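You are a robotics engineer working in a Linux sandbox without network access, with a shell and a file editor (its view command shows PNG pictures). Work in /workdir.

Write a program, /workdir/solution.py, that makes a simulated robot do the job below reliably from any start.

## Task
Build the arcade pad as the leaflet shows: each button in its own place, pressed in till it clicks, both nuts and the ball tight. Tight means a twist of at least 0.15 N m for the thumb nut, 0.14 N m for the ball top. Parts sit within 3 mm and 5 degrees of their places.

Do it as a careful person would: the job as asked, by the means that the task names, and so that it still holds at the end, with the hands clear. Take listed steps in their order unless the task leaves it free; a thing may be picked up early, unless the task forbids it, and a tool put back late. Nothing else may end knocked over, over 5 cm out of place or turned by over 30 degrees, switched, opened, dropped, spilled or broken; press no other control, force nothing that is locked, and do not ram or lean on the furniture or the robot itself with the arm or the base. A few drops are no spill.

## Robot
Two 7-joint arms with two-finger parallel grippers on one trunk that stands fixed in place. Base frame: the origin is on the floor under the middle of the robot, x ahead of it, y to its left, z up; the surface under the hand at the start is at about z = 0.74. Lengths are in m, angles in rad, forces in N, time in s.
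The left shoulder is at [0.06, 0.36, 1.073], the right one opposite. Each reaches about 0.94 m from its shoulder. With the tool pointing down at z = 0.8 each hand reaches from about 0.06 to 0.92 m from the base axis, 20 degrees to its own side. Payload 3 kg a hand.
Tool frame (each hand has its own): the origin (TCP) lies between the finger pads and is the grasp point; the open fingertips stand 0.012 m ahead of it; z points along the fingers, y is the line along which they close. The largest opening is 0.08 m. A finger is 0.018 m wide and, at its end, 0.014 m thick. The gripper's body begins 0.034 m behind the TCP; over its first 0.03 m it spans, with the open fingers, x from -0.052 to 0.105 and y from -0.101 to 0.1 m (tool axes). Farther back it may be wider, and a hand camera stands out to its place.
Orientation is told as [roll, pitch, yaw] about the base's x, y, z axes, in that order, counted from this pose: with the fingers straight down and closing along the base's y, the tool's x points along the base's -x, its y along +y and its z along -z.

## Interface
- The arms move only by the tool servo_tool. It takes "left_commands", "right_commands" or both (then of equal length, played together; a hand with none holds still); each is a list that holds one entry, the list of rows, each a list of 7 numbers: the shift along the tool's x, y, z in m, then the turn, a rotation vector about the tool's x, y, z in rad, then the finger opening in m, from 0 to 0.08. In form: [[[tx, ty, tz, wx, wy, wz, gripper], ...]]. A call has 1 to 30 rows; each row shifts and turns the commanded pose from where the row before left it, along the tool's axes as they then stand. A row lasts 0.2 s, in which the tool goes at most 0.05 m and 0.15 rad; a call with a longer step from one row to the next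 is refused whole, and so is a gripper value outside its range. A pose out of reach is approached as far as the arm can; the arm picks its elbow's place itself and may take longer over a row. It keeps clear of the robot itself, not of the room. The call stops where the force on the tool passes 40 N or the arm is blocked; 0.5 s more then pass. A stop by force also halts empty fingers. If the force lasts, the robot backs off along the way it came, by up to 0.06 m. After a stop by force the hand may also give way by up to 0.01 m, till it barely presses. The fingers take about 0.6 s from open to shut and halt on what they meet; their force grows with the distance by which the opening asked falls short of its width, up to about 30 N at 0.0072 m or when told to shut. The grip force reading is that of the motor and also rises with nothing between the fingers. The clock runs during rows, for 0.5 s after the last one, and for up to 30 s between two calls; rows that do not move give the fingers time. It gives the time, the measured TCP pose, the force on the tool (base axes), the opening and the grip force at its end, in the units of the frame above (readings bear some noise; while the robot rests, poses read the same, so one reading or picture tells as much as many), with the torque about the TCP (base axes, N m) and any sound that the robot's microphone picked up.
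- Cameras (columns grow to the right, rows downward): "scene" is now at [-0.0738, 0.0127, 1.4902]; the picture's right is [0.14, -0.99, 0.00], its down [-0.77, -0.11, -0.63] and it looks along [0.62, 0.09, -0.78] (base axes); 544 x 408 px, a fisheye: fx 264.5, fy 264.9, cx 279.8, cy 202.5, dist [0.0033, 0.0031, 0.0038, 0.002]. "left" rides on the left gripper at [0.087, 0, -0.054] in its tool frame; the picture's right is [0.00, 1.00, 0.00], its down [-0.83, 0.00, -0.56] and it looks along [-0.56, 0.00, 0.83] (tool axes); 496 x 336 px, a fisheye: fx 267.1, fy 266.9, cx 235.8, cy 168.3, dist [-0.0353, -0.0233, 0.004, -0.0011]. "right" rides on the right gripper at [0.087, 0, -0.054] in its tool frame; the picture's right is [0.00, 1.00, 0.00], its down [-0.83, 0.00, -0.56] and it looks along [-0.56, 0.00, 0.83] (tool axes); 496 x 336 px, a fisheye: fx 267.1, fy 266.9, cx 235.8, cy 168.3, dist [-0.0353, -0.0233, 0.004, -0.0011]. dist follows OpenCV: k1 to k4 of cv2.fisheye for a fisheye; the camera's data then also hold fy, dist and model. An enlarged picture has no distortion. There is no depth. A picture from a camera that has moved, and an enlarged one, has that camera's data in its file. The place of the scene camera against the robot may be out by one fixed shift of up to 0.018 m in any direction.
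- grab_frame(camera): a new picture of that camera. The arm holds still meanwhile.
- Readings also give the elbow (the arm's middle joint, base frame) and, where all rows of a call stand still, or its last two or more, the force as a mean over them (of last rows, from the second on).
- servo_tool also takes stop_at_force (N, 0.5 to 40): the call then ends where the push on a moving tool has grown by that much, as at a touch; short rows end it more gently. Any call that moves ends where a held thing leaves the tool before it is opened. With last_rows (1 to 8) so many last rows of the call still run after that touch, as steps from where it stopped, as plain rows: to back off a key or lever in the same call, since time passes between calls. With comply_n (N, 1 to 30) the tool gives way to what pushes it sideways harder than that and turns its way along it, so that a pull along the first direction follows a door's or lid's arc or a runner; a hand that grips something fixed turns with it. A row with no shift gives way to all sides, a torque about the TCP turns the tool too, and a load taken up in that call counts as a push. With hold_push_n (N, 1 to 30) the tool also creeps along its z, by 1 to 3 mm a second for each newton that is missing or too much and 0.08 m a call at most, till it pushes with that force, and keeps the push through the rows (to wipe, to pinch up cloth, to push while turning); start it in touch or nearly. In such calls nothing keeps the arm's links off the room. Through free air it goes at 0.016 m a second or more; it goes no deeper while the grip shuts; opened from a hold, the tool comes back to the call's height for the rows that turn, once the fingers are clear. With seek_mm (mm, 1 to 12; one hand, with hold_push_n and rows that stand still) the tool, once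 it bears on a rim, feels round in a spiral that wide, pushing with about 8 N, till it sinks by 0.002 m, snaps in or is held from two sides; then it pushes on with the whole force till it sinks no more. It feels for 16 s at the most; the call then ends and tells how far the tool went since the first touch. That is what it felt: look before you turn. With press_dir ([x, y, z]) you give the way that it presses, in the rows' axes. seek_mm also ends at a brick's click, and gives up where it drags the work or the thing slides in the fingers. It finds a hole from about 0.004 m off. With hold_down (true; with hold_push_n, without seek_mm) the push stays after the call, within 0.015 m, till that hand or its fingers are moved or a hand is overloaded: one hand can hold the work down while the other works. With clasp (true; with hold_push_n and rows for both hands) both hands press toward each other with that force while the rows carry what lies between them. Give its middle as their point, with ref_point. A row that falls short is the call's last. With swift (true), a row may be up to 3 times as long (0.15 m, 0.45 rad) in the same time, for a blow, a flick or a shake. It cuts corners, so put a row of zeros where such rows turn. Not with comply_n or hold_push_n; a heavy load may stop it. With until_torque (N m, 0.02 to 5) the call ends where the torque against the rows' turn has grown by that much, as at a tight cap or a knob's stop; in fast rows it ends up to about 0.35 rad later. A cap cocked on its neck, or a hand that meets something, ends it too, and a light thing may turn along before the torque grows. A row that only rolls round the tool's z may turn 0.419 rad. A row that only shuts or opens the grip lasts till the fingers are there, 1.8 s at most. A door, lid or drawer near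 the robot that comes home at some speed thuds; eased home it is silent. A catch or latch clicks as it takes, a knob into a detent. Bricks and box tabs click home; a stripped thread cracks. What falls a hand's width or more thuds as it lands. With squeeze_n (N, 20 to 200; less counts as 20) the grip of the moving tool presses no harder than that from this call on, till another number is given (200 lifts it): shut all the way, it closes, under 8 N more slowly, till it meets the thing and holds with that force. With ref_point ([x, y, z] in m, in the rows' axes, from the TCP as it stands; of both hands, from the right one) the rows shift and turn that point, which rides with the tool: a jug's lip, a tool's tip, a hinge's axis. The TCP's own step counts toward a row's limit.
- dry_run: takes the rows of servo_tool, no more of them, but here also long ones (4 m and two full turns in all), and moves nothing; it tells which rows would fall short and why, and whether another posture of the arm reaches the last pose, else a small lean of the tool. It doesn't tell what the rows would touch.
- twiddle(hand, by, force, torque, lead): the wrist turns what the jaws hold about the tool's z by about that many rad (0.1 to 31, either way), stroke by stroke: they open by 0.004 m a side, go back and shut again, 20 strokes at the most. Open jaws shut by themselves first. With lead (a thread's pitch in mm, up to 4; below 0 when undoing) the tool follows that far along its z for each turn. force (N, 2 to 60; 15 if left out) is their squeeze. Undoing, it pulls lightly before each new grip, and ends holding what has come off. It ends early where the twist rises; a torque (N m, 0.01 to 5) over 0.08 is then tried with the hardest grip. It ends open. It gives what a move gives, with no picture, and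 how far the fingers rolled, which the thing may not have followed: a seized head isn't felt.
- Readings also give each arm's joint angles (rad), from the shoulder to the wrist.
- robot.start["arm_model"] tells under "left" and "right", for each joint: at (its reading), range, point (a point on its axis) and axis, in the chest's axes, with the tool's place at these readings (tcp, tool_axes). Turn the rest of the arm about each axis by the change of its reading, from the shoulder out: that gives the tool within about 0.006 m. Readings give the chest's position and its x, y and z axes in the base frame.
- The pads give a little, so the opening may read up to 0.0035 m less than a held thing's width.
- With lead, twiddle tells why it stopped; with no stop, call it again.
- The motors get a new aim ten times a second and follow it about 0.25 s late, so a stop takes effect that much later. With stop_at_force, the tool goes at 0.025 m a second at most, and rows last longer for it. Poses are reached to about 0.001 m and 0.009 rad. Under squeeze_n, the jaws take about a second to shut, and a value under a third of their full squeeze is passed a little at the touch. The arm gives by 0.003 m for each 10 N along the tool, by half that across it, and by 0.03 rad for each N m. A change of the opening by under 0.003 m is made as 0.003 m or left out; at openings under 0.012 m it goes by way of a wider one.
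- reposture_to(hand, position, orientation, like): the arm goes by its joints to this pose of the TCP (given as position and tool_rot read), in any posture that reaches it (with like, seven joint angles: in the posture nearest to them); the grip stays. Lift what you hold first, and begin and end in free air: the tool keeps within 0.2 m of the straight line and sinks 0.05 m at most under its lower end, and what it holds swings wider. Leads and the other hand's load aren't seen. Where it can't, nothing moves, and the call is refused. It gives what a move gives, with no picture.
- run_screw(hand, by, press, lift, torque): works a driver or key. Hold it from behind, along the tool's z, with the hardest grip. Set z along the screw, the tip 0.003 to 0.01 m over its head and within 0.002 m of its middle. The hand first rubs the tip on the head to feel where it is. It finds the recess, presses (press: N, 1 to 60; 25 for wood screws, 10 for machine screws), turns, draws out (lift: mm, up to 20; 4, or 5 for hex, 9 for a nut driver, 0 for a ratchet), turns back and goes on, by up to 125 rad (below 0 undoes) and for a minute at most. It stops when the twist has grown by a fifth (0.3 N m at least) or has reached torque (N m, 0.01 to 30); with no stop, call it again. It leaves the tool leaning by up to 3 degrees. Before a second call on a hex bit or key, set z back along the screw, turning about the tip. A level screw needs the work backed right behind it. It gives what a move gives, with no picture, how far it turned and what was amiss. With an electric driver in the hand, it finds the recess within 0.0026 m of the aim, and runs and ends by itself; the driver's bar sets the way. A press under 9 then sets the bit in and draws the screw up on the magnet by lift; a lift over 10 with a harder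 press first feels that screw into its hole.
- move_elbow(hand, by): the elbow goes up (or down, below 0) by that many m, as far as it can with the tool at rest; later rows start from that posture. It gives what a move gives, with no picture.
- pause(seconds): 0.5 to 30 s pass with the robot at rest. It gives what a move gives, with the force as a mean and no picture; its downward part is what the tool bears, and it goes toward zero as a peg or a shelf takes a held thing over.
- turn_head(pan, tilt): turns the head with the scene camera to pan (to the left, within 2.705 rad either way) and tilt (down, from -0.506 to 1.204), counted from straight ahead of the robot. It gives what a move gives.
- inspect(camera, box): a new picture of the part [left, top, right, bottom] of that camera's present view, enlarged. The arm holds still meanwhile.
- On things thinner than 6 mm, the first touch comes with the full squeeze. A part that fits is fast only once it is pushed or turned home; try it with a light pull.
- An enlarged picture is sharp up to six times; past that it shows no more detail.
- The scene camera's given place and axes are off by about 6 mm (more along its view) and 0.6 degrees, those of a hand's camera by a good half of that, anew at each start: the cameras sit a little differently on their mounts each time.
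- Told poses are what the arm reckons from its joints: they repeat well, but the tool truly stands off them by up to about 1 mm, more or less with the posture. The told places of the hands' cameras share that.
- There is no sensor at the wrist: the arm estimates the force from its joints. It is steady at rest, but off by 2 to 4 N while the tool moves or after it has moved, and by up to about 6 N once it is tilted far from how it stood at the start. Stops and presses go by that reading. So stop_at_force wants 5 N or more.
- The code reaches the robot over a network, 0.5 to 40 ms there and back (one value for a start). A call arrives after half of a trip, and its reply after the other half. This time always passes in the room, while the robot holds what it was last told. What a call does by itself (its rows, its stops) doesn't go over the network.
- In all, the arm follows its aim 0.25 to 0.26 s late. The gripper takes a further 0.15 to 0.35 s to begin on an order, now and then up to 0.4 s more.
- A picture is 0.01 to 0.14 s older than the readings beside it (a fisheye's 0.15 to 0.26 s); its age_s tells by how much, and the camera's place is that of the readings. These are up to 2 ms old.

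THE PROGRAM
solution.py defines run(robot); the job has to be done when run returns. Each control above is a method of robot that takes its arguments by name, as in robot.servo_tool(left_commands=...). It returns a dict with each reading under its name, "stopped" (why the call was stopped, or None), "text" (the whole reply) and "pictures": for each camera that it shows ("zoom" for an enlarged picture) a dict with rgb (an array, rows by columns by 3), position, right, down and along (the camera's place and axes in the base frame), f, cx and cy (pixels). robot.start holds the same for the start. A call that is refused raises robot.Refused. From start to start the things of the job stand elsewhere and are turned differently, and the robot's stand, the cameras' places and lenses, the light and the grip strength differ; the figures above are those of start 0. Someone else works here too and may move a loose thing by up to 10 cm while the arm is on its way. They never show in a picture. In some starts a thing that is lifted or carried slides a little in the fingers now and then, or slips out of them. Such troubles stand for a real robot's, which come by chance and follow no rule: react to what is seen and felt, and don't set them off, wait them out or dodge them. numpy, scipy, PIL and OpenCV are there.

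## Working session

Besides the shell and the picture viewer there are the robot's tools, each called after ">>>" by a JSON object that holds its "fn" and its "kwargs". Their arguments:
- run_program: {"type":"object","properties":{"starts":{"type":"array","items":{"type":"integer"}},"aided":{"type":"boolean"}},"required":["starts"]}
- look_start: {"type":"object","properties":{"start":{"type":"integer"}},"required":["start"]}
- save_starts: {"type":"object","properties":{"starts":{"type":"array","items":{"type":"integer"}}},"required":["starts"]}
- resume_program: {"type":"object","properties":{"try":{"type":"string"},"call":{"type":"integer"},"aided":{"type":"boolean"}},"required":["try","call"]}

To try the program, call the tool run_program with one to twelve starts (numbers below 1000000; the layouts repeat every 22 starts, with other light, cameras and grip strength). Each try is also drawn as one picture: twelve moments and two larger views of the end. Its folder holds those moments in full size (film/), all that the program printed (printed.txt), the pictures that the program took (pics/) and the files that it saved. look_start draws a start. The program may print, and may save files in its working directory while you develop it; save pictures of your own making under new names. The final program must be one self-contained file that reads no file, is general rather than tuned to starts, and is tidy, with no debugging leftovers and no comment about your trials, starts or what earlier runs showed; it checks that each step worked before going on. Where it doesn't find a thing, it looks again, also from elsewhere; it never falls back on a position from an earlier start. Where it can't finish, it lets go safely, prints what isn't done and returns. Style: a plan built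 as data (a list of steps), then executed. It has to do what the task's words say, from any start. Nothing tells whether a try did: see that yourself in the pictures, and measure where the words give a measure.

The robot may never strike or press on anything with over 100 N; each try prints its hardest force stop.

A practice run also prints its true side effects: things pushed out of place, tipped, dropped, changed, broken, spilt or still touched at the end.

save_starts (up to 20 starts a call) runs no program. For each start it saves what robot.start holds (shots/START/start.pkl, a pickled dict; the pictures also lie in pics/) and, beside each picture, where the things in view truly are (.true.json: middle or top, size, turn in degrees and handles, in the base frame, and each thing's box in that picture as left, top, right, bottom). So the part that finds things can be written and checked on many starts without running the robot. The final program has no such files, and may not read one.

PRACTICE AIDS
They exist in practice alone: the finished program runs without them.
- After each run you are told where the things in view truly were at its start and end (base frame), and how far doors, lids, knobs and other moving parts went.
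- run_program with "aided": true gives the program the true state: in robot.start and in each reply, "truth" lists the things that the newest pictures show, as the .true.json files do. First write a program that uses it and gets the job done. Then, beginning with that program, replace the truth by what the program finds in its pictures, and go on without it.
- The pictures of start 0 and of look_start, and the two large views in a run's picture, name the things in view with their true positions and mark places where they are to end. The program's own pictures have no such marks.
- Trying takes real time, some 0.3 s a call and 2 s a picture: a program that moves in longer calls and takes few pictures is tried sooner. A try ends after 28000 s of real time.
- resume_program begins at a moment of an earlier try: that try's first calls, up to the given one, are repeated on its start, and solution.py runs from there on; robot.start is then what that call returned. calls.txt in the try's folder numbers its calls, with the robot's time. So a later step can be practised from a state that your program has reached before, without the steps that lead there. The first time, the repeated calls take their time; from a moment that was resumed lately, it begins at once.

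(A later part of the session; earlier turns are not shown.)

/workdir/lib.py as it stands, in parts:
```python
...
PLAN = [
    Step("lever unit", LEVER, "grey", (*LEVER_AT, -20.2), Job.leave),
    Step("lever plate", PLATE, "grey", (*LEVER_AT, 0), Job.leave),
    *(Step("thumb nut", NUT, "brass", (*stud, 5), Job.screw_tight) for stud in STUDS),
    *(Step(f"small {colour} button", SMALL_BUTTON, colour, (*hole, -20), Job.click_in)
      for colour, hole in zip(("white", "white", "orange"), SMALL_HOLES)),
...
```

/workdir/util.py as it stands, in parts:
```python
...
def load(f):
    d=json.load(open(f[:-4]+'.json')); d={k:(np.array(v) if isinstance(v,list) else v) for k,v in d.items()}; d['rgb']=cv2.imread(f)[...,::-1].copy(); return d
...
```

```bash
cd /workdir && cat src/f_bench.py
```

```text
# ---------------------------------------------------------------- what stands where

RECOGNISED = 0.45
SURE = 0.6
LEVEL = 0.08    # the tilt under which a part counts as upright
COLOURS = {"red": (2, 12), "orange": (24, 9), "yellow": (48, 9), "brass": (42, 14), "green": (128, 30), "blue": (220, 25)}


def has_colour(name, hue, saturation, brightness):
    if name in COLOURS:
        return (saturation > 0.24) & (abs(wrap(hue - COLOURS[name][0], 360)) < COLOURS[name][1])
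    return (saturation < 0.2) & {"white": brightness > 0.9, "grey": brightness > 0.3, "black": brightness < 0.65}[name]


@dataclass(eq=False)
class Part:
    name: str
    kind: Kind
    colour: str
    frame: np.ndarray = None    # where it lies loose; None while it is not known
    seat: np.ndarray = None     # where it sits once built in, in the case's frame
    last_seen: np.ndarray = None

    @property
    def mirrors(self):
        """Whether it is of bare metal, which takes on the colour of what is near."""
        return self.kind is PLATE

    def lose(self, frame):
        self.frame, self.last_seen = None, frame[:3, 3]


def likeness(views, kind, colour, frame, screens):
    """From 0 to 1: how well the views that show this place agree with such a part (of any colour, if None)."""
    scores, coloured = [], False
    for view in views:
        rows = view.edges(kind.shape, frame, screens)
        painted = carry(frame, kind.painted[:, :3])
        painted = painted[view.sees(painted, screens)]
        if len(rows) > 20 and (colour is None or len(painted) > len(kind.painted) / 2):
            blur = max(0.7, 0.2 * MM / view.pixel_size(frame[:3, 3]))
            sharp = fit([view], kind.shape, frame, (0.3 * MM,) * 3 + (0,) * 3, (1,), screens).support
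            scores.append((view.agreement(rows, frame[None], blur)[0] + sharp) / 2)
            coloured = coloured or colour is None or has_colour(colour, *view.colour(painted))
    return (np.mean(scores) + np.max(scores)) / 2 if coloured else 0.0


def settle(views, kind, frame, screens, within=4 * MM):
    """The exact pose of a part that stands about here."""
    nearest = max(views, key=lambda view: len(view.edges(kind.shape, frame, screens)) / norm(view.eye - frame[:3, 3]))
    frame = search([nearest], kind.shape, frame, plane_steps(within, MM), MM, screens).frame
    slack = (3 * MM, 3 * MM, 0.3 * MM, 0, 0, 0.1 if kind.period or (tilt(frame) > LEVEL and kind is not BALL) else 0)
    return fit(views, kind.shape, frame, slack, (2, 1.2, 0.7), screens).frame


def shows_colour(views, part, middle, screens):
    """Whether the part's colour is round this point in two views, or in the only one that shows the place."""
    if part.mirrors:
        return True
    points = middle + part.kind.painted[::3, :3] * (0.8, 0.8, 0)
    shown = [(view, points[view.sees(points, screens)]) for view in views]
    shaded = "grey" if part.colour == "white" else part.colour
    verdicts = [has_colour(shaded, *view.colour(seen)) for view, seen in shown if len(seen) > len(points) / 2]
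    return sum(verdicts) >= min(2, len(verdicts)) > 0


def any_pose(views, kind, spot, steps, screens):
    """The pose of a part that rests, turned in any way, on one of the places that these steps from a spot lead to."""
    axes = [axis for axis in directions(0.12 if kind.period else 0.22) if axis[2] >= np.cos(kind.most_tilt)]
    starts = [kind.tipped(spot, np.arccos(axis[2]), np.arctan2(axis[1], axis[0])) for axis in axes]
    guesses = sorted((search(views, kind.shape, start, steps, 2 * MM, detail=70) for start in starts), key=lambda guess: -guess.support)
    slack = (3 * MM, 3 * MM, 1.5 * MM) + (0.15 if kind.most_tilt else 0,) * 3
    frames = [fit(views, kind.shape, guess.frame, slack, (3, 2, 2, 1.2, 0.7), screens).frame for guess in guesses[:20]]
    if "SHOW" in globals(): print([(round(np.degrees(tilt(f))), round(g.support, 2), round(likeness(views, kind, None, f, screens), 2)) for f, g in zip(frames, guesses)][:SHOW])  #DBG

    def merit(frame):
        sunk = kind.tipped(spot, tilt(frame))[2, 3] + steps[:, 2].min() - frame[2, 3] > 2.2 * MM
        return likeness(views, kind, None, frame, screens) - sunk

    frame = max(frames, key=merit)
    if kind is BALL:
        return ball_by_hole(views, carry(frame, UP * BALL.waist * MM), spot[2, 3], screens)
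    standing = settle(views, kind, upright(*frame[:2, 3], spot[2, 3], heading(frame)), screens)
    if tilt(frame) < 0.25 and merit(standing) > merit(frame) - 0.05:
        return standing
    return frame if kind.period else pose(frame[:3, 3], axis_turn(frame[:3, 2]))


def ball_by_hole(views, centre, surface, screens):
    """The ball's pose with its hole at the dark spot that the views show, or else on the side that they do not show."""
    spots = [(np.inf, None)]
    for view in views:
        ways = directions(0.06)
        ways = ways[(ways @ unit(view.eye - centre) > 0.3) & view.sees(centre + ways * BALL.radius * MM, screens)]
        if len(ways):
            red = sample(view.image, view.project(centre + ways * BALL.waist * MM))[:, 0]
            near, around = (np.average(np.tile(red, (len(ways), 1)), 1, ways @ ways.T > np.cos(angle)) for angle in (0.12, 0.45))
            spots.append(((near / around).min(), ways[(near / around).argmin()]))
    darkness, hole = min(spots, key=lambda spot: spot[0])
    log("   hole", darkness, hole, (centre[2] - surface) * 1000)  #DBG
    if darkness > 0.84:
        on_its_flat = centre[2] - surface < (BALL.waist + 0.5) * MM
        unseen = unit(sum(unit(centre - view.eye) for view in views) * (1, 1, 0))
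        hole = -UP if on_its_flat else unit(unseen - 0.7 * UP)
    return pose(centre + hole * BALL.waist * MM, axis_turn(-hole))


@dataclass
class Bench:
    parts: list
    case: np.ndarray = None
    furniture: dict = field(default_factory=dict)
    area: tuple = None      # the corners of the part of the table on which the kit was laid out

    @property
    def table(self):
        return self.case[2, 3] - CASE_HEIGHT

    @property
    def fixtures(self):
        return [(CASE_BODY, self.case), *self.furniture.items()]

    def loose(self, but=None):
        return [part for part in self.parts if part.frame is not None and part is not but]

    def built_on(self, case, but=None):
        return [(part.kind.shape, case @ part.seat) for part in self.parts if part.seat is not None and part is not but]

    def built(self, but=None):
        return self.built_on(self.case, but)

    def screens(self, but=None):
        """All that stands on the table, as (shape, pose) pairs."""
        return self.fixtures + self.built(but) + [(part.kind.shape, part.frame) for part in self.loose(but)]

    def obstacles(self, but=None):
        return [] if self.case is None else [(TABLE, self.case), *self.screens(but)]

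    def beside_case(self, point):
        """How far the point is from the case, as seen from above."""
        return CASE_BOX.distance(carry(inverse(self.case), point) * (1, 1, 0))

    def surface(self, point):
        """The height of the case's top, if the point is over that, or else the table's."""
        return self.table + CASE_HEIGHT * (self.beside_case(point) < MM)

    def inset(self, point):
        """How far the point is inside the area on which the kit was laid out."""
        return min(*(point[:2] - self.area[0]), *(self.area[1] - point[:2]))

    def missing(self):
        return [part for part in self.parts if part.frame is None and part.seat is None]

    def place_case(self, frame):
        """Notes where the case stands now; its height is known better from before."""
        self.case = upright(*frame[:2, 3], (frame if self.case is None else self.case)[2, 3], heading(frame))

    def note_layout(self, views):
        places = [self.case[:2, 3], *(part.frame[:2, 3] for part in self.loose())]
        self.area = np.min(places, axis=0), np.max(places, axis=0)
        for part in self.loose():
            self.note_support(views, part)

    def note_leaflet(self, view):
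        guess = self.case @ pose((0.24, 0, 4 * MM - CASE_HEIGHT), turn(y=-LEAFLET_LEAN))
        steps = [(x, y, 0, 0, 0, yaw) for x, y, yaw in product(span(0.08, 0.005), span(0.22, 0.005), span(0.3, 0.03))]
        guess = search([view], LEAFLET, guess, steps, 0.005).frame
        self.furniture[LEAFLET] = fit([view], LEAFLET, guess, (0.01, 0.01, MM, 0, 0, 0.05), (6, 4, 2)).frame

    def note_support(self, views, part):
        """Notes the washer's stand or the plate's rack, if the part rests on that."""
        foot = raised(part.frame, -part.kind.rest * MM)
        if tilt(foot) > LEVEL or abs(foot[2, 3] - self.table) > 3 * MM:
            return
        if part.kind is WASHER:
            views = [view for view in views if view.sees(part.frame[None, :3, 3])[0]]
            guesses = [upright(*foot[:2, 3], self.table, yaw) for yaw in np.arange(0, np.pi, 0.03)]
            self.furniture[STAND] = max(guesses, key=lambda guess: sum(
                view.agreement(STAND_TOP.rows, guess[None], 1.5)[0] for view in views))
        if part.kind is PLATE and norm((self.furniture.get(RACK, np.eye(4)) - foot)[:3, 3]) > 25 * MM:
            self.furniture[RACK] = foot

    def hints(self, views, kind, colours, levels, least):
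        """Vacant places for upright parts of this kind with their feet at these heights, the likeliest first."""
        yaws = np.arange(0, kind.period, 0.05) if kind.period else [0.0]
        hints, places = [], []
        for view, level in product(views, levels):
            plan = Plan(view, (*self.case[:2, 3], level + kind.outline[0, 2]), 0.72, 1.5 * MM, self.fixtures)
            for score, frame in plan.scan(kind.outline, yaws, 30):
                seen = view.colour(carry(frame, kind.painted[:, :3]))
                if (score > least and any(has_colour(colour, *seen) for colour in colours) and self.is_vacant(kind, frame)
                        and level + kind.outline[0, 2] < self.surface(frame[:3, 3]) + 45 * MM):
                    hints.append((score, frame))
        for _, frame in sorted(hints, key=lambda hint: -hint[0]):
            if all(norm(frame[:2, 3] - other[:2, 3]) > 5 * MM for other in places):
                places.append(frame)
        return places

    def patches(self, view, part):
        """Places at which the view shows about as much of the part's colour as the part has, and nothing else is known."""
        kind, grain = part.kind, 1.5 * MM
        grid = np.dstack(np.meshgrid(*(at + span(0.5, grain) for at in view.eye[:2]), 0.0))
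        grid[..., 2] = self.surface(grid) + MM
        pixels = view.project(grid)
        coloured = has_colour(part.colour, *np.moveaxis(view.tints(pixels), -1, 0)) & view.shows(pixels)
        coloured[coloured] = view.sees(grid[coloured], self.screens())
        count, labels = cv2.connectedComponents(cv2.erode(coloured.astype(np.uint8), np.ones((3, 3), np.uint8)))
        sizes = np.bincount(labels.ravel(), minlength=count) * grain ** 2 / (2 * kind.radius * max(kind.height, kind.radius) * MM ** 2)
        feet = [grid[labels == label].mean(0) for label in np.flatnonzero((0.15 < sizes) & (sizes < 3))]
        holes = carry(self.case, [(x * MM, y * MM, 0) for x, y in (LEVER_AT, *SMALL_HOLES, *LARGE_HOLES)])
        return [foot + (view.eye - foot) / (view.eye - foot)[2] * min(kind.radius, kind.height / 2) * MM
                for foot in feet if norm(holes - foot).min() > 15 * MM]

    def traces(self, views, part):
        """Spots near which the views show something like this part, upright or not."""
        kind, screens, traces = part.kind, self.screens(), []
        levels = [self.table, self.table + (kind.radius * MM - kind.outline[0, 2] if kind.lying else kind.rest * MM)]
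        if part.last_seen is not None and self.beside_case(part.last_seen) < 60 * MM:
            levels += [level + CASE_HEIGHT for level in levels]
        frames = [raised(frame, kind.outline[0, 2] - MM) for frame in self.hints(views, kind, [part.colour], levels, 0.15)]
        if part.colour in COLOURS:
            frames = [pose(place) for view in views for place in self.patches(view, part)] + frames
        if kind.rest and part.last_seen is not None:
            frames.insert(1, upright(*part.last_seen[:2], self.surface(part.last_seen) + kind.rest * MM))
        for frame in frames:
            if (all(norm(frame[:2, 3] - trace[:2, 3]) > 18 * MM for trace in traces)
                    and shows_colour(views, part, frame[:3, 3], screens)):
                traces.append(upright(*frame[:2, 3], self.surface(frame[:3, 3]), heading(frame)))
        return traces

    def place_near(self, views, part, spot):
        """Gives the part its pose if these close views show it near the spot."""
        kind, screens = part.kind, self.screens(part)
        lifts = np.arange(0, max(6, kind.rest) + 2, 3) if spot[2, 3] < self.table + MM else np.arange(-18, 19, 3)
        steps = np.array(list(product(span(26, 2), span(26, 2), lifts))) * MM
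        middles = spot[:3, 3] + steps + UP * min(kind.height / 2, kind.radius) * MM
        likely = [room > 3 * MM and shows_colour(views, part, middle, [(CASE_BOX, self.case)])
                  for middle, room in zip(middles, self.room_at(middles))]
        if not any(likely):
            return
        frame = any_pose(views, kind, spot, steps[likely], screens)
        rating = likeness(views, kind, None if part.mirrors else part.colour, frame, screens)
        keep(kind.shape, frame, screens)  #DBG
        log("   examined", part.name, spot[:3, 3] * 1000, frame[:3, 3] * 1000, np.degrees(tilt(frame)), np.degrees(heading(frame)), rating)  #DBG
        if rating > SURE:
            part.frame = upright(*frame[:2, 3], max(frame[2, 3], self.table), heading(frame)) if tilt(frame) < LEVEL else frame
            self.note_support(views, part)

    def confirm(self, views):
        """Takes those parts for lost that are not where these views should show them."""
        for part in self.loose():
            kind, screens = part.kind, self.screens(part)
            showing = [view for view in views if norm(view.eye - part.frame[:3, 3]) < 0.4
                       and view.sees(carry(part.frame, kind.outline[:, :3]), screens).all()]
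            if showing and likeness(showing, kind, None, settle(showing, kind, part.frame, screens), screens) < RECOGNISED:
                log("   gone", part.name, part.frame[:3, 3] * 1000)  #DBG
                part.lose(part.frame)

    def identify(self, views):
        """Gives a place to each missing part that the views show as it is laid out."""
        missing = self.missing()
        spots, offers = [], {}
        for kind in dict.fromkeys(part.kind for part in missing):
            wanted = [part for part in missing if part.kind is kind]
            for frame in self.hints(views, kind, [part.colour for part in wanted], [self.table + kind.rest * MM], 0.25)[:8 + 2 * len(wanted)]:
                near = [view for view in views if view.sees(raised(frame, kind.outline[0, 2])[None, :3, 3], self.fixtures)[0]]
                if not near:
                    continue
                frame = settle(near, kind, frame, self.fixtures)
                rating = {colour: likeness(near, kind, colour, frame, self.fixtures) for colour in {part.colour for part in wanted}}
                if max(rating.values()) < RECOGNISED:
                    continue
                spot = next((i for i, other in enumerate(spots) if norm(other - frame[:2, 3]) < 25 * MM), len(spots))
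                spots[spot:spot + 1] = spots[spot:spot + 1] or [frame[:2, 3]]
                for part in wanted:
                    if rating[part.colour] > offers.get((part, spot), (RECOGNISED,))[0]:
                        offers[part, spot] = rating[part.colour], frame
        scores = [[offers.get((part, spot), (0,))[0] for spot in range(len(spots))] for part in missing]
        for row, spot in zip(*linear_sum_assignment(np.reshape(scores, (len(missing), len(spots))), maximize=True)):
            missing[row].frame = offers.get((missing[row], spot), (0, None))[1]
        if len(missing)>15: self.scores=np.array(scores)  #DBG
        if 0 < len(self.missing()) < len(missing):
            self.identify(views)

    def room_at(self, points):
        """The distance of each point from the nearest part."""
        placed = self.built() + [(part.kind.shape, part.frame) for part in self.loose()]
        return np.min([np.ones(len(points)), *(shape.distance(carry(inverse(frame), points)) for shape, frame in placed)], axis=0)

    def is_vacant(self, kind, frame):
        return self.room_at(carry(frame, np.outer(np.linspace(-10, kind.height + 10, 6), UP * MM))).min() > 5 * MM
```

```bash
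cd /workdir && cat src/d_parts.py src/c_view.py | grep -v '#DBG'; cat dev.py; cat t9.py; ls runs/038_start32 | head -20; sed -n 142,158p runs/038_start32/log.txt | cut -c1-170
```

```text
# ---------------------------------------------------------------- the kit
# A part's origin is the middle of its foot. The case's origin is the middle of its top; its x runs
# to the row of small buttons and its y to the lever.

CASE_HEIGHT = 51.5 * MM
LEVER_AT = (0, 95)
STUDS = ((47, 95), (-47, 95))
SMALL_HOLES = ((68, -45), (68, -85), (68, -125))
LARGE_HOLES = ((-34, -5), (8, -5), (-22, -45), (20, -45), (-22, -85), (20, -85), (-28, -125), (14, -125))

CASE_FACE = Drawing(
    rectangle(0, 0, 0, 90.75, 156.1, spacing=4, sign=-1), rectangle(0, 0, 0, 89.2, 154.08, spacing=4, sign=1),
    rectangle(0, 0, 0, 95, 160, spacing=4), rectangle(*LEVER_AT, 0, 26.75, 26.75, spacing=3),
    *(circle(*at, 0, 11.85, 2.5) for at in SMALL_HOLES), *(circle(*at, 0, 14.93, 2.5) for at in LARGE_HOLES))
CASE_STUDS = [Turned([(0, 0), (3, 0), (3, 13), (2, 14), (0, 14)], at=at) for at in STUDS]
CASE = Shape(CASE_FACE)
CASE_BOX = Block((-95, -160, -52), (95, 160, 0))
CASE_BODY = Shape(CASE_BOX, *CASE_STUDS)
TABLE = Shape(Block((-900, -900, -200), (900, 900, -CASE_HEIGHT / MM)), Block((330, -900, -60), (900, 900, 70)))

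LEAFLET_LEAN = np.radians(60)
LEAFLET = Shape(
    Drawing(rectangle(150, 0, 0, 150, 211, spacing=8), rectangle(44.3, -151, 0, 27, 46, spacing=3),
            *(line((x, -202, 0), (x, 202, 0), 8) for x in (94.5, 183)),
            *(line((6, y, 0), (271, y, 0), 8) for y in (-101, 0, 101))),
    Block((-3, -213, -150), (302, 213, 0)))

RACK = Shape(Block((-50, -20, 0), (50, 20, 4)), *(Block((x - 5, -20, 0), (x + 5, 20, 14)) for x in (-28, 28)))
STAND_TOP = Drawing(rectangle(0, 0, 6, 85, 29))
STAND = Shape(STAND_TOP, Block((-85, -29, 0), (85, 29, 5.5)),
              Turned([(0, 0), (12, 0), (12, 19), (6, 19), (6, 30), (0, 30)]),
              *(Turned([(0, 0), (3, 0), (3, 28), (0, 28)], at=(x, 0)) for x in (-60, 60)))


@dataclass(eq=False)
class Kind:
    """What the parts of one shape have in common; lengths in mm."""
    shape: Shape
    outline: np.ndarray     # a flat edge to seek it by
    painted: np.ndarray     # points that show its colour
    radius: float
    height: float
    width: float            # between the pads that hold it
    waist: float            # the height at which they hold it
    bite: float             # how far the fingertips reach past the waist
    stations: tuple         # the heights over its seat at which it is lined up on the way down
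    entered: float          # the height under which it is in
    release: float          # the height down to which it is guided
    threaded: bool = False
    rest: float = 0.0       # its height over the table as it is laid out
    period: float = 0.0     # the turn after which it looks the same; 0 for a round part
    lying: float = 0.0      # its tilt when it lies on its side; 0 if it does not come to lie so
    most_tilt: float = 0.5  # the greatest tilt at which it is sought
    hub: float = 0.0        # the height at which it is held when it is upside down, if not by the waist

    @property
    def least_bite(self):
        """A bite with which it can still be taken off a flat surface, or out of a hole."""
        return min(1.8, self.waist - 0.7)

    @property
    def frame_size(self):
        """The half width (m) of a picture that shows it whole."""
        return (max(self.radius, self.height / 2) + 12) * MM

    def middle(self, frame):
        return carry(frame, UP * self.height * MM / 2)

    def tipped(self, spot, slant, toward=None):
        """Its pose when it is tipped by that angle (toward the spot's x, or a heading) with its middle over a level spot."""
        toward = heading(spot) if toward is None else toward
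        frame = pose(rotation=turn(*turn(z=toward)[:, 1] * slant) @ spot[:3, :3])
        section = carry(frame, self.shape.edges(frame[:3, :3].T @ turn(z=toward)[:, 1] * 10)[:, :3])
        lowest = section[:, 2].min() if self.lying else -self.radius * MM * abs(np.sin(slant)) / 2
        return nudged(frame, spot[:3, 3] - self.middle(frame) * (1, 1, 0) - UP * lowest * (slant != 0))


def button_kind(body, flange, cap, top):
    dome = [(cap * r, 28 + (top - 28) * z) for r, z in ((1, 0), (0.93, 0.37), (0.7, 0.71), (0.4, 0.92), (0, 1))]
    profile = [(0, 0), (body - 0.8, 0), (body, 0.8), (body, 20), (flange, 20), (flange, 22.4), (flange - 0.5, 23.5),
               (flange - 1.6, 24), (cap, 24), *dome]
    return Kind(Shape(Turned(profile, creases=(1, 4, 8, 9))), circle(0, 0, 22, flange), circle(0, 0, 27, 0.7 * cap),
                radius=flange, height=top, width=2 * flange, waist=22, bite=7,
                stations=(33, 24), entered=16, release=13, lying=np.arctan2(20, flange - body), most_tilt=np.pi, hub=7)


def tube(bore, *outside, creases):
    return Shape(Turned([(bore, 0), *outside, (bore, outside[-1][1]), (bore, 0)], creases))


LARGE_BUTTON = button_kind(14.45, 16.6, 12.07, 31)
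SMALL_BUTTON = button_kind(11.45, 13.7, 9.12, 30.5)
LEVER_TOP = np.vstack([rectangle(0, 0, 20.2, 26, 26), circle(0, 0, 20.2, 8.62, 1)])
SHAFT = Turned([(0, 20), (4.43, 20), (4.43, 58.1), (3.7, 58.8), (2.76, 58.8), (2.76, 68.1), (1.8, 69.1), (0, 69.1)])
LEVER = Kind(Shape(Drawing(LEVER_TOP), Block((-25.7, -25.7, 0), (25.7, 25.7, 19.9)), SHAFT), LEVER_TOP, circle(0, 0, 20.2, 18),
             radius=37, height=69, width=8.9, waist=45, bite=9, stations=(33, 24), entered=3, release=-1.5, period=np.pi / 2)
PLATE_TOP = np.vstack([rectangle(0, 0, 5, 61.9, 27.6), circle(0, 0, 5, 7.8, 1), *(circle(x, 0, 5, 3.7, 1) for x in (-47, 47))])
PLATE = Kind(Shape(Drawing(PLATE_TOP), Block((-61.6, -27.3, 0), (61.6, 27.3, 4.7))), PLATE_TOP, circle(0, 0, 5, 18),
             radius=68, height=5, width=56, waist=2.5, bite=5, stations=(60, 18), entered=11, release=7.5, rest=14, period=np.pi)
NUT = Kind(tube(3.26, (6, 0), (6, 5), (10.46, 5), (10.46, 15), (9.46, 16), creases=(1, 3, 5, 6)),
           np.vstack([circle(0, 0, 15, 10.46), circle(0, 0, 15, 3.26)]), circle(0, 0, 12, 9.3),
           radius=10.5, height=16, width=20.9, waist=10.5, bite=4.5, stations=(22, 13), entered=8.3, release=4,
           threaded=True, lying=np.pi / 2, most_tilt=np.pi, hub=7)
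SLEEVE = Kind(tube(4.85, (5.95, 0), (6.75, 0.8), (6.75, 37.2), (5.95, 38), creases=(5,)),
              circle(0, 0, 37, 6.4), circle(0, 0, 34, 5.5),
              radius=6.75, height=38, width=13.5, waist=27, bite=9, stations=(62, 53), entered=3, release=-1.5,
              lying=np.pi / 2, most_tilt=1.7)
WASHER = Kind(tube(7.38, (19, 0), (19, 3), creases=(3,)), circle(0, 0, 2, 19), circle(0, 0, 3, 14),
              radius=19, height=3, width=38, waist=1.5, bite=4.5, stations=(56, 37), entered=25, release=5.5, rest=20)
BALL = Kind(Shape(Ball(17.4, 15.7)), circle(0, 0, 15.7, 18), circle(0, 0, 15.7, 9),
            radius=17.4, height=33, width=34.8, waist=15.7, bite=9, stations=(22, 13), entered=7.9, release=2,
            threaded=True, lying=np.pi / 2, most_tilt=0)


def sight_case(view, case, built_on=lambda case: ()):
    """The case's pose as a camera sees it whose own place is only roughly known."""
    steps = [(*shift, 0, 0, yaw) for shift in plane_steps(15 * MM, 1.5 * MM) for yaw in span(0.024, 0.008)]
    starts = [nudged(case, unit(case[:3, 3] - view.eye) * depth) for depth in span(20 * MM, 4 * MM)]
    guesses = [search([view], CASE, start, steps, 1.5 * MM, built_on(start)).frame for start in starts]
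    fits = [fit([view], CASE, guess, (0.01, 0.01, 0.01, 0.02, 0.02, 0.03), (3, 2, 1.2, 0.8), built_on(guess)) for guess in guesses]
    return max(fits, key=lambda found: found.support)


# ---------------------------------------------------------------- pictures

def told_frame(picture):
    axes = np.column_stack([picture["right"], picture["down"], picture["along"]])
    return pose(picture["position"], Rotation.from_matrix(axes).as_matrix())


def sample(image, pixels):
    """The image's values at an array of pixel places."""
    flat = np.clip(pixels, -9, 9999).astype(np.float32).reshape(-1, 2)
    padded = np.resize(flat, (len(flat) // 1000 + 1, 1000, 2))
    values = cv2.remap(image, padded, None, cv2.INTER_LINEAR)
    return values.reshape(-1, *image.shape[2:])[:len(flat)].reshape(*pixels.shape[:-1], *image.shape[2:])


def edge_field(image, valid=None):
    """Doubled-angle direction of the colour gradient, of length near 1 at any clear edge."""
    gx, gy = (cv2.Scharr(image, cv2.CV_32F, *order) / 32 for order in ((1, 0), (0, 1)))
    vectors = np.dstack([(gx * gx - gy * gy).sum(2), 2 * (gx * gy).sum(2)])
    strength = norm(vectors)
    if valid is None:
        valid = np.ones(strength.shape, bool)
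    floor = 5 * np.median(strength[valid]) + 0.002
    return (vectors * (valid / (strength + floor))[..., None]).astype(np.float32)


class Lens:
    """A camera's projection and its frame (right, down, along) in the base frame."""

    def __init__(self, picture, frame):
        self.frame, self.eye = frame, frame[:3, 3]
        self.focal = np.array([picture["f"], picture.get("fy", picture["f"])])
        self.centre = np.array([picture["cx"], picture["cy"]])
        self.bend = picture.get("dist")
        self.size = np.array(picture["rgb"].shape[1::-1])

    def project(self, points):
        local = (points - self.eye) @ self.frame[:3, :3]
        if self.bend is None:
            return self.centre + self.focal * local[..., :2] / np.maximum(local[..., 2:], 1e-4)
        angle = np.arctan2(norm(local[..., :2]), local[..., 2])
        bent = angle * np.polyval([*self.bend[::-1], 1], np.minimum(angle, 1.3) ** 2)
        return self.centre + self.focal * unit(local[..., :2]) * bent[..., None]

    def shows(self, pixels, margin=3):
        inside = ((pixels > margin) & (pixels < self.size - 1 - margin)).all(-1)
        return inside if self.bend is None else inside & (norm(pixels - self.centre) < 0.45 * self.size[0])


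class View(Lens):
    """A picture, with the (shape, pose) pairs that are known to stand in the way."""

    def __init__(self, picture, frame, screens=()):
        super().__init__(picture, frame)
        self.rgb = picture["rgb"]
        self.screens = list(screens)
        self.softened = {}
        self.image = cv2.GaussianBlur(np.sqrt(self.rgb.astype(np.float32) + 8), (0, 0), 0.9)

    @cached_property
    def grain(self):
        return np.median(norm(np.diff(self.image[::4], axis=1)))

    @cached_property
    def field(self):
        return edge_field(self.image)

    def pixel_size(self, point):
        return norm(self.project(point + self.frame[:3, 0] * MM) - self.project(point)) ** -1 * MM

    def sees(self, points, screens=()):
        seen = self.shows(self.project(points))
        for shape, frame in [*self.screens, *screens]:
            back = inverse(frame)
            seen[seen] = ~shape.hides(carry(back, points[seen]), carry(back, self.eye))
        return seen

    def edges(self, shape, frame, screens=()):
        """The shape's edges that this picture can show, in the shape's own frame."""
        rows = shape.edges(carry(inverse(frame), self.eye))
        return rows[self.sees(carry(frame, rows[:, :3]), [(shape, frame), *screens])]

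    def trace(self, rows, frame):
        """Pixel places and unit normals of edge rows."""
        pixels = self.project(carry(frame, rows[:, :3]))
        along = unit(self.project(carry(frame, rows[:, :3] + rows[:, 3:6] * 1e-4)) - pixels)
        return pixels, np.column_stack([-along[:, 1], along[:, 0]])

    def find_edges(self, rows, frame, reach):
        """For each row the nearest clear edge within reach (pixels): places, normals, found."""
        pixels, normals = self.trace(rows, frame)
        steps = span(reach + 1.5, 0.5)
        along = normals[:, ::-1] * (1, -1)
        profile = np.mean([sample(self.image, (pixels + along * side)[:, None] + normals[:, None] * steps[:, None])
                           for side in (-1.5, 0, 1.5)], axis=0)
        change = profile[:, 2:] - profile[:, :-2]
        sign = rows[:, 7:8]
        slope = np.where(sign == 0, norm(change), np.maximum(0, change.sum(2) * sign / np.sqrt(3)))
        before, middle, after, steps = slope[:, :-2], slope[:, 1:-1], slope[:, 2:], steps[2:-2]
        floor = 1.8 * self.grain + 0.02
        peak = (middle > before) & (middle >= after) & (middle > floor)
        merit = peak * np.sqrt(middle) * np.exp(-(steps / reach) ** 2)
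        best = np.arange(len(rows)), merit.argmax(1)
        curve = np.minimum(before[best] - 2 * middle[best] + after[best], -1e-6)
        offset = steps[best[1]] + 0.25 * (before[best] - after[best]) / curve * peak[best]
        return pixels + normals * offset[:, None], normals, peak[best] & self.shows(pixels, reach + 3)

    def agreement(self, rows, frames, blur):
        """How well the rows lie on edges of the picture, for each of several similar poses."""
        blur = round(blur, 1)
        if blur not in self.softened:
            self.softened = {blur: cv2.GaussianBlur(self.field, (0, 0), blur) * max(1.0, 0.6 * blur)}
        normals = self.trace(rows, frames[len(frames) // 2])[1]
        wanted = np.column_stack([normals[:, 0] ** 2 - normals[:, 1] ** 2, 2 * normals.prod(1)]) * rows[:, 6:7]
        scores = []
        for batch in np.array_split(frames, len(frames) // 300 + 1):
            points = rows[:, :3] @ batch[:, :3, :3].transpose(0, 2, 1) + batch[:, None, :3, 3]
            scores.append(np.einsum("fnk,nk->f", sample(self.softened[blur], self.project(points)), wanted))
        return np.concatenate(scores) / rows[:, 6].sum()

    @cached_property
    def grey(self):
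        """The colour of the light, taken from the bright and nearly colourless part of the picture."""
        pixels = self.rgb[::6, ::6].reshape(-1, 3) + 1.0
        pixels = pixels[pixels.min(1) >= np.percentile(pixels.min(1), 50)]
        return np.percentile(pixels, 30, axis=0)

    def tints(self, pixels):
        """Hue (degrees), saturation and brightness against the table, for rows and columns of pixel places."""
        return cv2.cvtColor(((sample(self.rgb, pixels) + 1.0) / self.grey).astype(np.float32), cv2.COLOR_RGB2HSV)

    def colour(self, points):
        """The one tint that these points have, leaving out glare."""
        rgb = (sample(self.rgb, self.project(points)) + 1.0) / self.grey
        rgb = rgb[np.argsort(-rgb.min(1) / rgb.max(1))[len(rgb) // 2:]]
        return cv2.cvtColor(np.median(rgb, axis=0).astype(np.float32)[None, None], cv2.COLOR_RGB2HSV)[0, 0]


@dataclass
class Fit:
    frame: np.ndarray
    support: float = 0.0
    count: int = 0


def search(views, shape, frame, steps, grain, screens=(), detail=300):
    """The best of the poses that these steps, about `grain` apart, lead to."""
    steps = np.asarray(steps)
    frames, scores = np.tile(frame, (len(steps), 1, 1)), -1e-6 * norm(steps)
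    frames[:, :3, 3] += steps[:, :3]
    if steps.shape[1] > 3:
        frames[:, :3, :3] = Rotation.from_rotvec(steps[:, 3:]).as_matrix() @ frame[:3, :3]
    for view in views:
        rows = view.edges(shape, frame, screens)
        if len(rows) >= 10:
            blur = max(0.7, 0.5 * grain / view.pixel_size(frame[:3, 3]))
            scores += view.agreement(rows[::len(rows) // detail + 1], frames, blur) / len(views)
    return Fit(frames[scores.argmax()], scores.max())


def plane_steps(limit, grain):
    return [(x, y, 0) for x, y in product(span(limit, grain), repeat=2)]


def fit(views, shape, frame, slack, reaches=(1.5, 0.8, 0.4), screens=(), expected=None):
    """Moves a pose till the shape's edges lie on those of the pictures.

    slack holds the spread that is allowed round the expected pose (three shifts in m and three
    turns in rad, base axes); reaches are the distances (mm) within which edges are sought.
    """
    expected = frame if expected is None else expected
    stiffness = 1 / np.maximum(slack, 1e-6) ** 2
    support = total = count = 0
    for reach in reaches:
        found = []
        for view in views:
            rows = view.edges(shape, frame, screens)
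            if len(rows) >= 10:
                size = view.pixel_size(carry(frame, rows[:, :3].mean(0)))
                window = max(2.0, reach * MM / size)
                found.append((view, rows, window, max(0.3, 0.1 * MM / size), *view.find_edges(rows, frame, window)))
        for _ in range(3):
            matrix, vector = np.diag(stiffness), stiffness * difference(expected, frame)
            support = total = count = 0
            for view, rows, window, noise, places, normals, seen in found:
                points = carry(frame, rows[:, :3])
                pixels = view.project(points)
                miss = ((places - pixels) * normals).sum(1)
                shifts = np.column_stack([((view.project(points + axis * 1e-5) - pixels) * normals).sum(1) / 1e-5
                                          for axis in np.eye(3)])
                slopes = np.hstack([shifts, np.cross(points - frame[:3, 3], shifts)])
                weight = seen * rows[:, 6] / (1 + (miss / (0.3 * window)) ** 2) ** 2
                weight *= 40 / max(rows[:, 6].sum(), 40) / noise ** 2
                matrix += slopes.T @ (slopes * weight[:, None])
                vector += slopes.T @ (weight * miss)
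                support += rows[seen & (np.abs(miss) < 3 * noise), 6].sum()
                total += rows[:, 6].sum()
                count += len(rows)
            frame = nudged(frame, np.linalg.solve(matrix, vector))
    return Fit(frame, support / max(total, 1e-9), count)


class Plan:
    """What a view shows of a level plane round a point, as a map of edges seen from above."""

    def __init__(self, view, middle, radius, grain, screens=()):
        self.grain = grain
        self.grid = np.dstack(np.meshgrid(*(at + span(radius, grain) for at in middle[:2]), middle[2]))
        coarse = self.grid[::3, ::3]
        valid = norm(coarse - view.eye) < 0.5
        valid[valid] = view.sees(coarse[valid], screens)
        valid = np.kron(valid, np.ones((3, 3), np.uint8))[:len(self.grid), :len(self.grid)]
        left, top, width, depth = cv2.boundingRect(valid)
        self.grid, self.valid = (layer[top:top + depth, left:left + width] for layer in (self.grid, valid > 0))
        if self.valid.any():
            self.field = edge_field(sample(view.image, view.project(self.grid)), self.valid)

    def scan(self, rows, yaws, count):
        """Seeks a flat outline; gives the best places as (score, pose) pairs."""
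        if not self.valid.any():
            return []
        half = int(norm(rows[:, :2]).max() / self.grain) + 2
        best, best_yaw = np.full(self.valid.shape, -1.0), np.zeros(self.valid.shape)
        for yaw in yaws:
            cells = np.round(rows[:, :2] @ turn(z=yaw)[:2, :2].T / self.grain).astype(int) + half
            doubled = 2 * (np.arctan2(rows[:, 4], rows[:, 3]) + yaw)
            score = 0
            for channel, values in enumerate((-np.cos(doubled), -np.sin(doubled))):
                kernel = np.zeros((2 * half + 1,) * 2, np.float32)
                np.add.at(kernel, (cells[:, 1], cells[:, 0]), values * rows[:, 6] / rows[:, 6].sum())
                score = score + cv2.filter2D(self.field[..., channel], -1, kernel, borderType=cv2.BORDER_CONSTANT)
            best_yaw[score > best] = yaw
            best = np.maximum(best, score)
        places = []
        for _ in range(count):
            cell = np.unravel_index(best.argmax(), best.shape)
            places.append((best[cell], upright(*self.grid[cell] - UP * rows[0, 2], best_yaw[cell])))
            cv2.circle(best, (int(cell[1]), int(cell[0])), half // 2 + 3, -1.0, -1)
        return places



import pickle, glob, json, time
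def base_job(robot,i):
    class R0: start=pickle.load(open(f'/workdir/shots/{i}/start.pkl','rb'))
    job=Job(R0,PLAN)
    for h in job.hands: h.robot=robot; h.note(robot.start); h.opening=min(.08,h.width)
    return job
def restored(robot,i,f):
    job=base_job(robot,i); S=pickle.load(open(f,'rb')); b=job.bench
    for p,(a,c,d) in zip(b.parts,S['parts']): p.frame,p.seat,p.last_seen=a,c,d
    b.case,b.area=S['case'],S['area']; b.furniture={globals()[k]:v for k,v in S['furniture'].items()}
    for h,(m,e) in zip(job.hands,S['hands']):
        h.mount,h.camera_error=m,e
        if h.name==S['hand']: job.hand=h
    return job
def from_keep(robot,i,run):
    job=base_job(robot,i); b=job.bench; w=pickle.load(open('/workdir/worlds.pkl','rb'))[i]
    K=pickle.load(open(f'/workdir/runs/{run}/keep.pkl','rb'))
    F=sorted(glob.glob(f'/workdir/runs/{run}/pics/*zoom.json'),key=lambda f:int(f.split('/')[-1].split('_')[0]))
    for h in job.hands:
        n=max(k for k in K if K[k]['hand']==h.name); told=told_frame(json.load(open(F[n-1])))
        h.camera_error=inverse(told)@K[n]['frame']; h.mount=inverse(K[n]['tool'])@told
    b.case=upright(*w['case'][:3,3],heading(w['case'])); b.furniture={LEAFLET:w['leaflet'],STAND:w['stand'],RACK:upright(*w['frames'][1][:2,3],b.table,heading(w['frames'][1]))}
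    P=[f[:2,3] for f in w['frames']]; b.area=np.min(P,0),np.max(P,0)
    for p,f in zip(b.parts,w['frames']): p.frame=f
    return job
from util import *
import time,sys
def kit():
    return [Part('lever unit',LEVER,'grey'),Part('lever plate',PLATE,'grey'),Part('thumb nut',NUT,'brass'),Part('thumb nut',NUT,'brass'),
     *[Part(f'small {c} pushbutton',SMALL_BUTTON,c) for c in ('white','white','orange')],*[Part(f'large {c} pushbutton',LARGE_BUTTON,c) for c in ('red','yellow','green','blue') for _ in (0,1)],
     Part('shaft sleeve',SLEEVE,'red'),Part('dust washer',WASHER,'black'),Part('ball top',BALL,'red')]
if __name__=='__main__':
  W={}
  for i in range(11):
    V,c=survey(i); t=time.time(); B=Bench(kit(),c); B.note_leaflet(V[8]); B.identify(V[:8])
    w=[p for p in B.parts if p.kind is WASHER][0]; B.note_stand(V[:8],w.frame)
    err=[min(norm(p.frame[:2,3]-t['centre'][:2])*1000 if p.frame is not None else 999 for p in B.parts if p.name==t['name']) for t in T[i]]
    S=B.scores; r,cc=linear_sum_assignment(S,maximize=True); 
    print(i,round(time.time()-t),'missing',[p.name for p in B.parts if p.frame is None],'err',np.max(err).round(1),'low',[(B.parts[a].name[:11],float(round(S[a,b],2))) for a,b in zip(r,cc) if S[a,b]<.62])
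    W[i]=dict(case=c,leaflet=B.furniture[LEAFLET],stand=B.furniture[STAND],frames=[p.frame for p in B.parts])

calls.txt
film
film.png
keep.pkl
log.txt
pics
printed.txt
solution.py
state_00094.pkl
state_00152.pkl
state_00231.pkl
state_00487.pkl
state_00793.pkl
state_00851.pkl
state_00955.pkl
state_00998.pkl
state_01037.pkl
state_01826.pkl
state_02698.pkl
state_03491.pkl
[999s #94] large red button left effort 0.52 lean 0.0 from [0.49 0.67] 
[1009s #95]    pick [-2.13  0.    0.2  -0.   -0.   -0.  ] 0.48
[1018s #95]    grip 33.1 [-0.61 -0.19  0.36  0.81  0.59 -0.19]
[1027s #96]    load [-0.41 -0.09  0.01] 0.54 189
[1027s #96]    slid? [  -8.2     0.12   -0.26  -10.91 -311.97    1.6 ] 0.59
[1027s #97]    case [-0.61 -0.32 -0.06 -0.14  0.75  1.18] 0.91 479
[1027s #97]    off [ 1.58  0.66 32.88  2.78  2.91  1.52]
[1029s #98]    load [ 0.09  0.12 -0.01] 0.53 191
[1029s #98]    slid? [  -1.18    0.      5.2     5.27 -111.26   -0.24] 0.68
[1029s #99]    case [ 0.16  0.07  0.15 -0.33  0.44 -0.52] 0.86 488
[1029s #99]    off [  0.41  -1.41  18.4  -85.   -65.47  -6.38]
[1034s #99]    in (0, 0) 12.92 [-0.2  2.1  1.9] 
[1038s #100]    case [-0.06 -0.02 -0.27 -0.32  0.91  1.1 ] 0.97 618
[1038s #101]    seated large red button [-0.03 -0.07 11.91 -0.18 -0.18 -0.  ] 0.42 168
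[1038s #101] TROUBLE the large red button is not in its place
[1050s #102]    case [ 0.11 -0.83 -0.29 -0.25  0.12 -0.27] 0.94 643
[1050s #103]    seated large red button [-0.36  0.33 12.51 -0.61 -0.95  0.  ] 0.45 166
```

```bash
cd /workdir && cat > t36.py <<'E'
import pickle,sys,glob,json,numpy as np
exec(open('lib.py').read())
run=sys.argv[1]
S=pickle.load(open(sorted(glob.glob(f'runs/{run}/state_*.pkl'))[0],'rb'))
for st,(f,s,l) in zip(PLAN,S['parts']): print(st.name, None if f is None else np.round(f[:3,3],3))
E
python3 t36.py 038_start32; cat t31.py; cat t16.py | head -30; cat util.py | head -50; grep -n "def log\|def keep\|def dump\|SHOT\|KEEP" src/a_geom.py | cut -c1-260
```

```text
lever unit [0.52 0.42 0.74]
lever plate [0.68 0.38 0.75]
thumb nut [0.55 0.6  0.74]
thumb nut [0.6  0.63 0.74]
small white button [ 0.81 -0.28  0.74]
small white button [ 0.89 -0.04  0.74]
small orange button [ 0.54 -0.06  0.74]
large red button [0.49 0.67 0.74]
large red button [0.51 0.28 0.74]
large yellow button [ 0.74 -0.19  0.74]
large yellow button [0.81 0.14 0.74]
large green button [ 0.63 -0.1   0.74]
large green button [ 0.74 -0.09  0.74]
large blue button [ 0.57 -0.3   0.74]
large blue button [0.52 0.08 0.74]
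shaft sleeve [0.82 0.35 0.74]
dust washer [0.69 0.49 0.76]
ball top [ 0.53 -0.15  0.74]
from t16 import *
import lib,re
lib.log=lambda *a:0
exec(open('dev.py').read())
def job_at(run,i,clock):
    f=min(glob.glob(f'runs/{run}/state_*.pkl'),key=lambda f:abs(int(f[-9:-4])-clock))
    class R: start=pickle.load(open(f'/workdir/shots/{i}/start.pkl','rb'))
    return restored(R,i,f)
def bend(h,tool,up=.3266,fo=.3928):
    r=h.wrist(tool)-h.shoulder; d=min(norm(r),up+fo)
    slope=np.arcsin(-r[2]/norm(r))+np.arccos((d*d+fo*fo-up*up)/(2*d*fo))+.211
    o=unit(r*(1,1,0)); f=o*np.cos(slope)-UP*np.sin(slope); n=-o*np.sin(slope)-UP*np.cos(slope); a=tool[:3,2]
    return np.round([np.arctan2(a@n,a@f),np.arcsin(a@np.cross(UP,o))],2).tolist()
if __name__=='__main__':
  for run,i,clock,shot,k in (('029_start5',5,1040,110,15),('029_start10',10,7045,825,6)):
    J=job_at(run,i,clock); p=J.bench.parts[k]; p.frame=view_of(run,shot)[1]['items'][-1][1]
    t=plan_righting(J.hands,J.bench,p); h=t.hand; a=t.source@inverse(t.grasp.hold); b=t.spot@inverse(t.grasp.hold)
    print(round(t.effort,2),h.name,a[:3,3],a[:3,2],b[:3,3],b[:3,2],bend(h,a),bend(h,b),h.yaw(a),h.yaw(b))
    h.tool=raised(a,HOVER); h.load=p; h.hold=t.grasp.hold; p.frame=None
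    R=plan_route(h,raised(b,.03),J.bench.obstacles()); print([bend(h,w) for w in h.path(R[0],R[1],.035)][::2])
from util import *
import sys
def view_of(run,n):
    K=pickle.load(open(f'runs/{run}/keep.pkl','rb'))
    F=sorted(glob.glob(f'/workdir/runs/{run}/pics/*zoom.png'),key=lambda f:int(f.split('/')[-1].split('_')[0]))
    m=n if n in K else max(K); err=inverse(told_frame(load(F[m-1])))@K[m]['frame']; p=load(F[n-1])
    return View(p,told_frame(p)@err,[(Shape(PALM,*finger_blocks(K[n]['width'])),K[n]['tool'])] if n in K else []),K.get(n)
def ortho(v,mid,z,half=.09,g=.0003,yaw=0):
    a=span(half,g); P=np.dstack(np.meshgrid(a,a,0.))[...,[1,0,2]]*(-1,-1,1)
    P=P@turn(z=yaw).T+(*mid,z)
    im=np.ascontiguousarray(sample(v.rgb,v.project(P)))
    for k in range(0,len(a),int(round(.01/g))): im[k,::4]=(0,255,0); im[::4,k]=(0,255,0)
    return im
if __name__=='__main__':
    v,_=view_of('020_start10',33); v2,_=view_of('020_start10',31)
    sheet([ortho(v,(.675,.381),.7395+.014,.08,1/3000,np.radians(-3)),ortho(v,(.675,.381),.7395+.004,.08,1/3000,np.radians(-3)),ortho(v2,(.675,.381),.7395+.004,.08,1/3000,np.radians(-3))],3)
import json,glob,pickle,os
from lib import *
np.set_printoptions(suppress=True,linewidth=170,precision=3)
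def load(f):
    d=json.load(open(f[:-4]+'.json')); d={k:(np.array(v) if isinstance(v,list) else v) for k,v in d.items()}; d['rgb']=cv2.imread(f)[...,::-1].copy(); return d
def draw(v,items,k=1.):
    im=cv2.resize(np.ascontiguousarray(v.rgb),None,fx=k,fy=k)
    for (sh,F),col in zip(items,[(0,255,0),(255,0,255),(255,255,0)]*9):
        for u in v.trace(v.edges(sh,F),F)[0]: cv2.circle(im,(int((u[0]+.5)*k*16-8),int((u[1]+.5)*k*16-8)),12,col,-1,cv2.LINE_AA,4)
    return np.ascontiguousarray(im[::-1,::-1])
def sheet(ims,cols,out='m.png'):
    ims=list(ims); ims+=[ims[0]*0]*(-len(ims)%cols)
    cv2.imwrite(out,np.vstack([np.hstack(ims[i:i+cols]) for i in range(0,len(ims),cols)])[...,::-1])
CASES={0:(.665,.07),1:(.665,.02),2:(.715,.02),3:(.715,.12),4:(.715,.17),5:(.665,.02),6:(.665,.02),7:(.665,-.03),8:(.665,.12),9:(.665,.12),10:(.665,.17)}
T=pickle.load(open('/workdir/truth.pkl','rb'))
def kind_of(n):
    for k,v in (('large',LARGE_BUTTON),('small',SMALL_BUTTON),('lever unit',LEVER),('plate',PLATE),('nut',NUT),('sleeve',SLEEVE),('washer',WASHER),('ball',BALL)):
        if k in n: return v
def survey(i):
    A=pickle.load(open(f'/workdir/runs/008_start{i}/data.pkl','rb'))
    return [View(d['pic'],d['frame'],[(Shape(PALM,*finger_blocks(.08)),d['tool'])]) for d in A['data']],A['C']['right']
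def true_frame(t): return upright(*t['centre'][:2],t['foot_top_z'][0],np.radians(t['yaw']+(90 if 'plate' in t['name'] else 0)))
20:SHOT = [0, 0.0]; KEEP = {}  #DBG
22:def keep(shape, frame, screens=()): import pickle; KEEP[SHOT[0]]["items"].append((name_of(shape), frame, [(name_of(a), b) for a, b in screens])); pickle.dump(KEEP, open("keep.pkl", "wb"))  #DBG
23:def dump(job): import pickle; b = job.bench; pickle.dump(dict(parts=[(p.frame, p.seat, p.last_seen) for p in b.parts], case=b.case, area=b.area, furniture={name_of(k): v for k, v in b.furniture.items()}, hands=[(h.mount, h.camera_error) for h in job.hands],
25:def log(*words): print(f"[{SHOT[1]:.0f}s #{SHOT[0]}]", *(round(float(w), 2) if isinstance(w, (float, np.floating)) else w for w in words), file=open('log.txt', 'a'), flush=True)  #DBG
```

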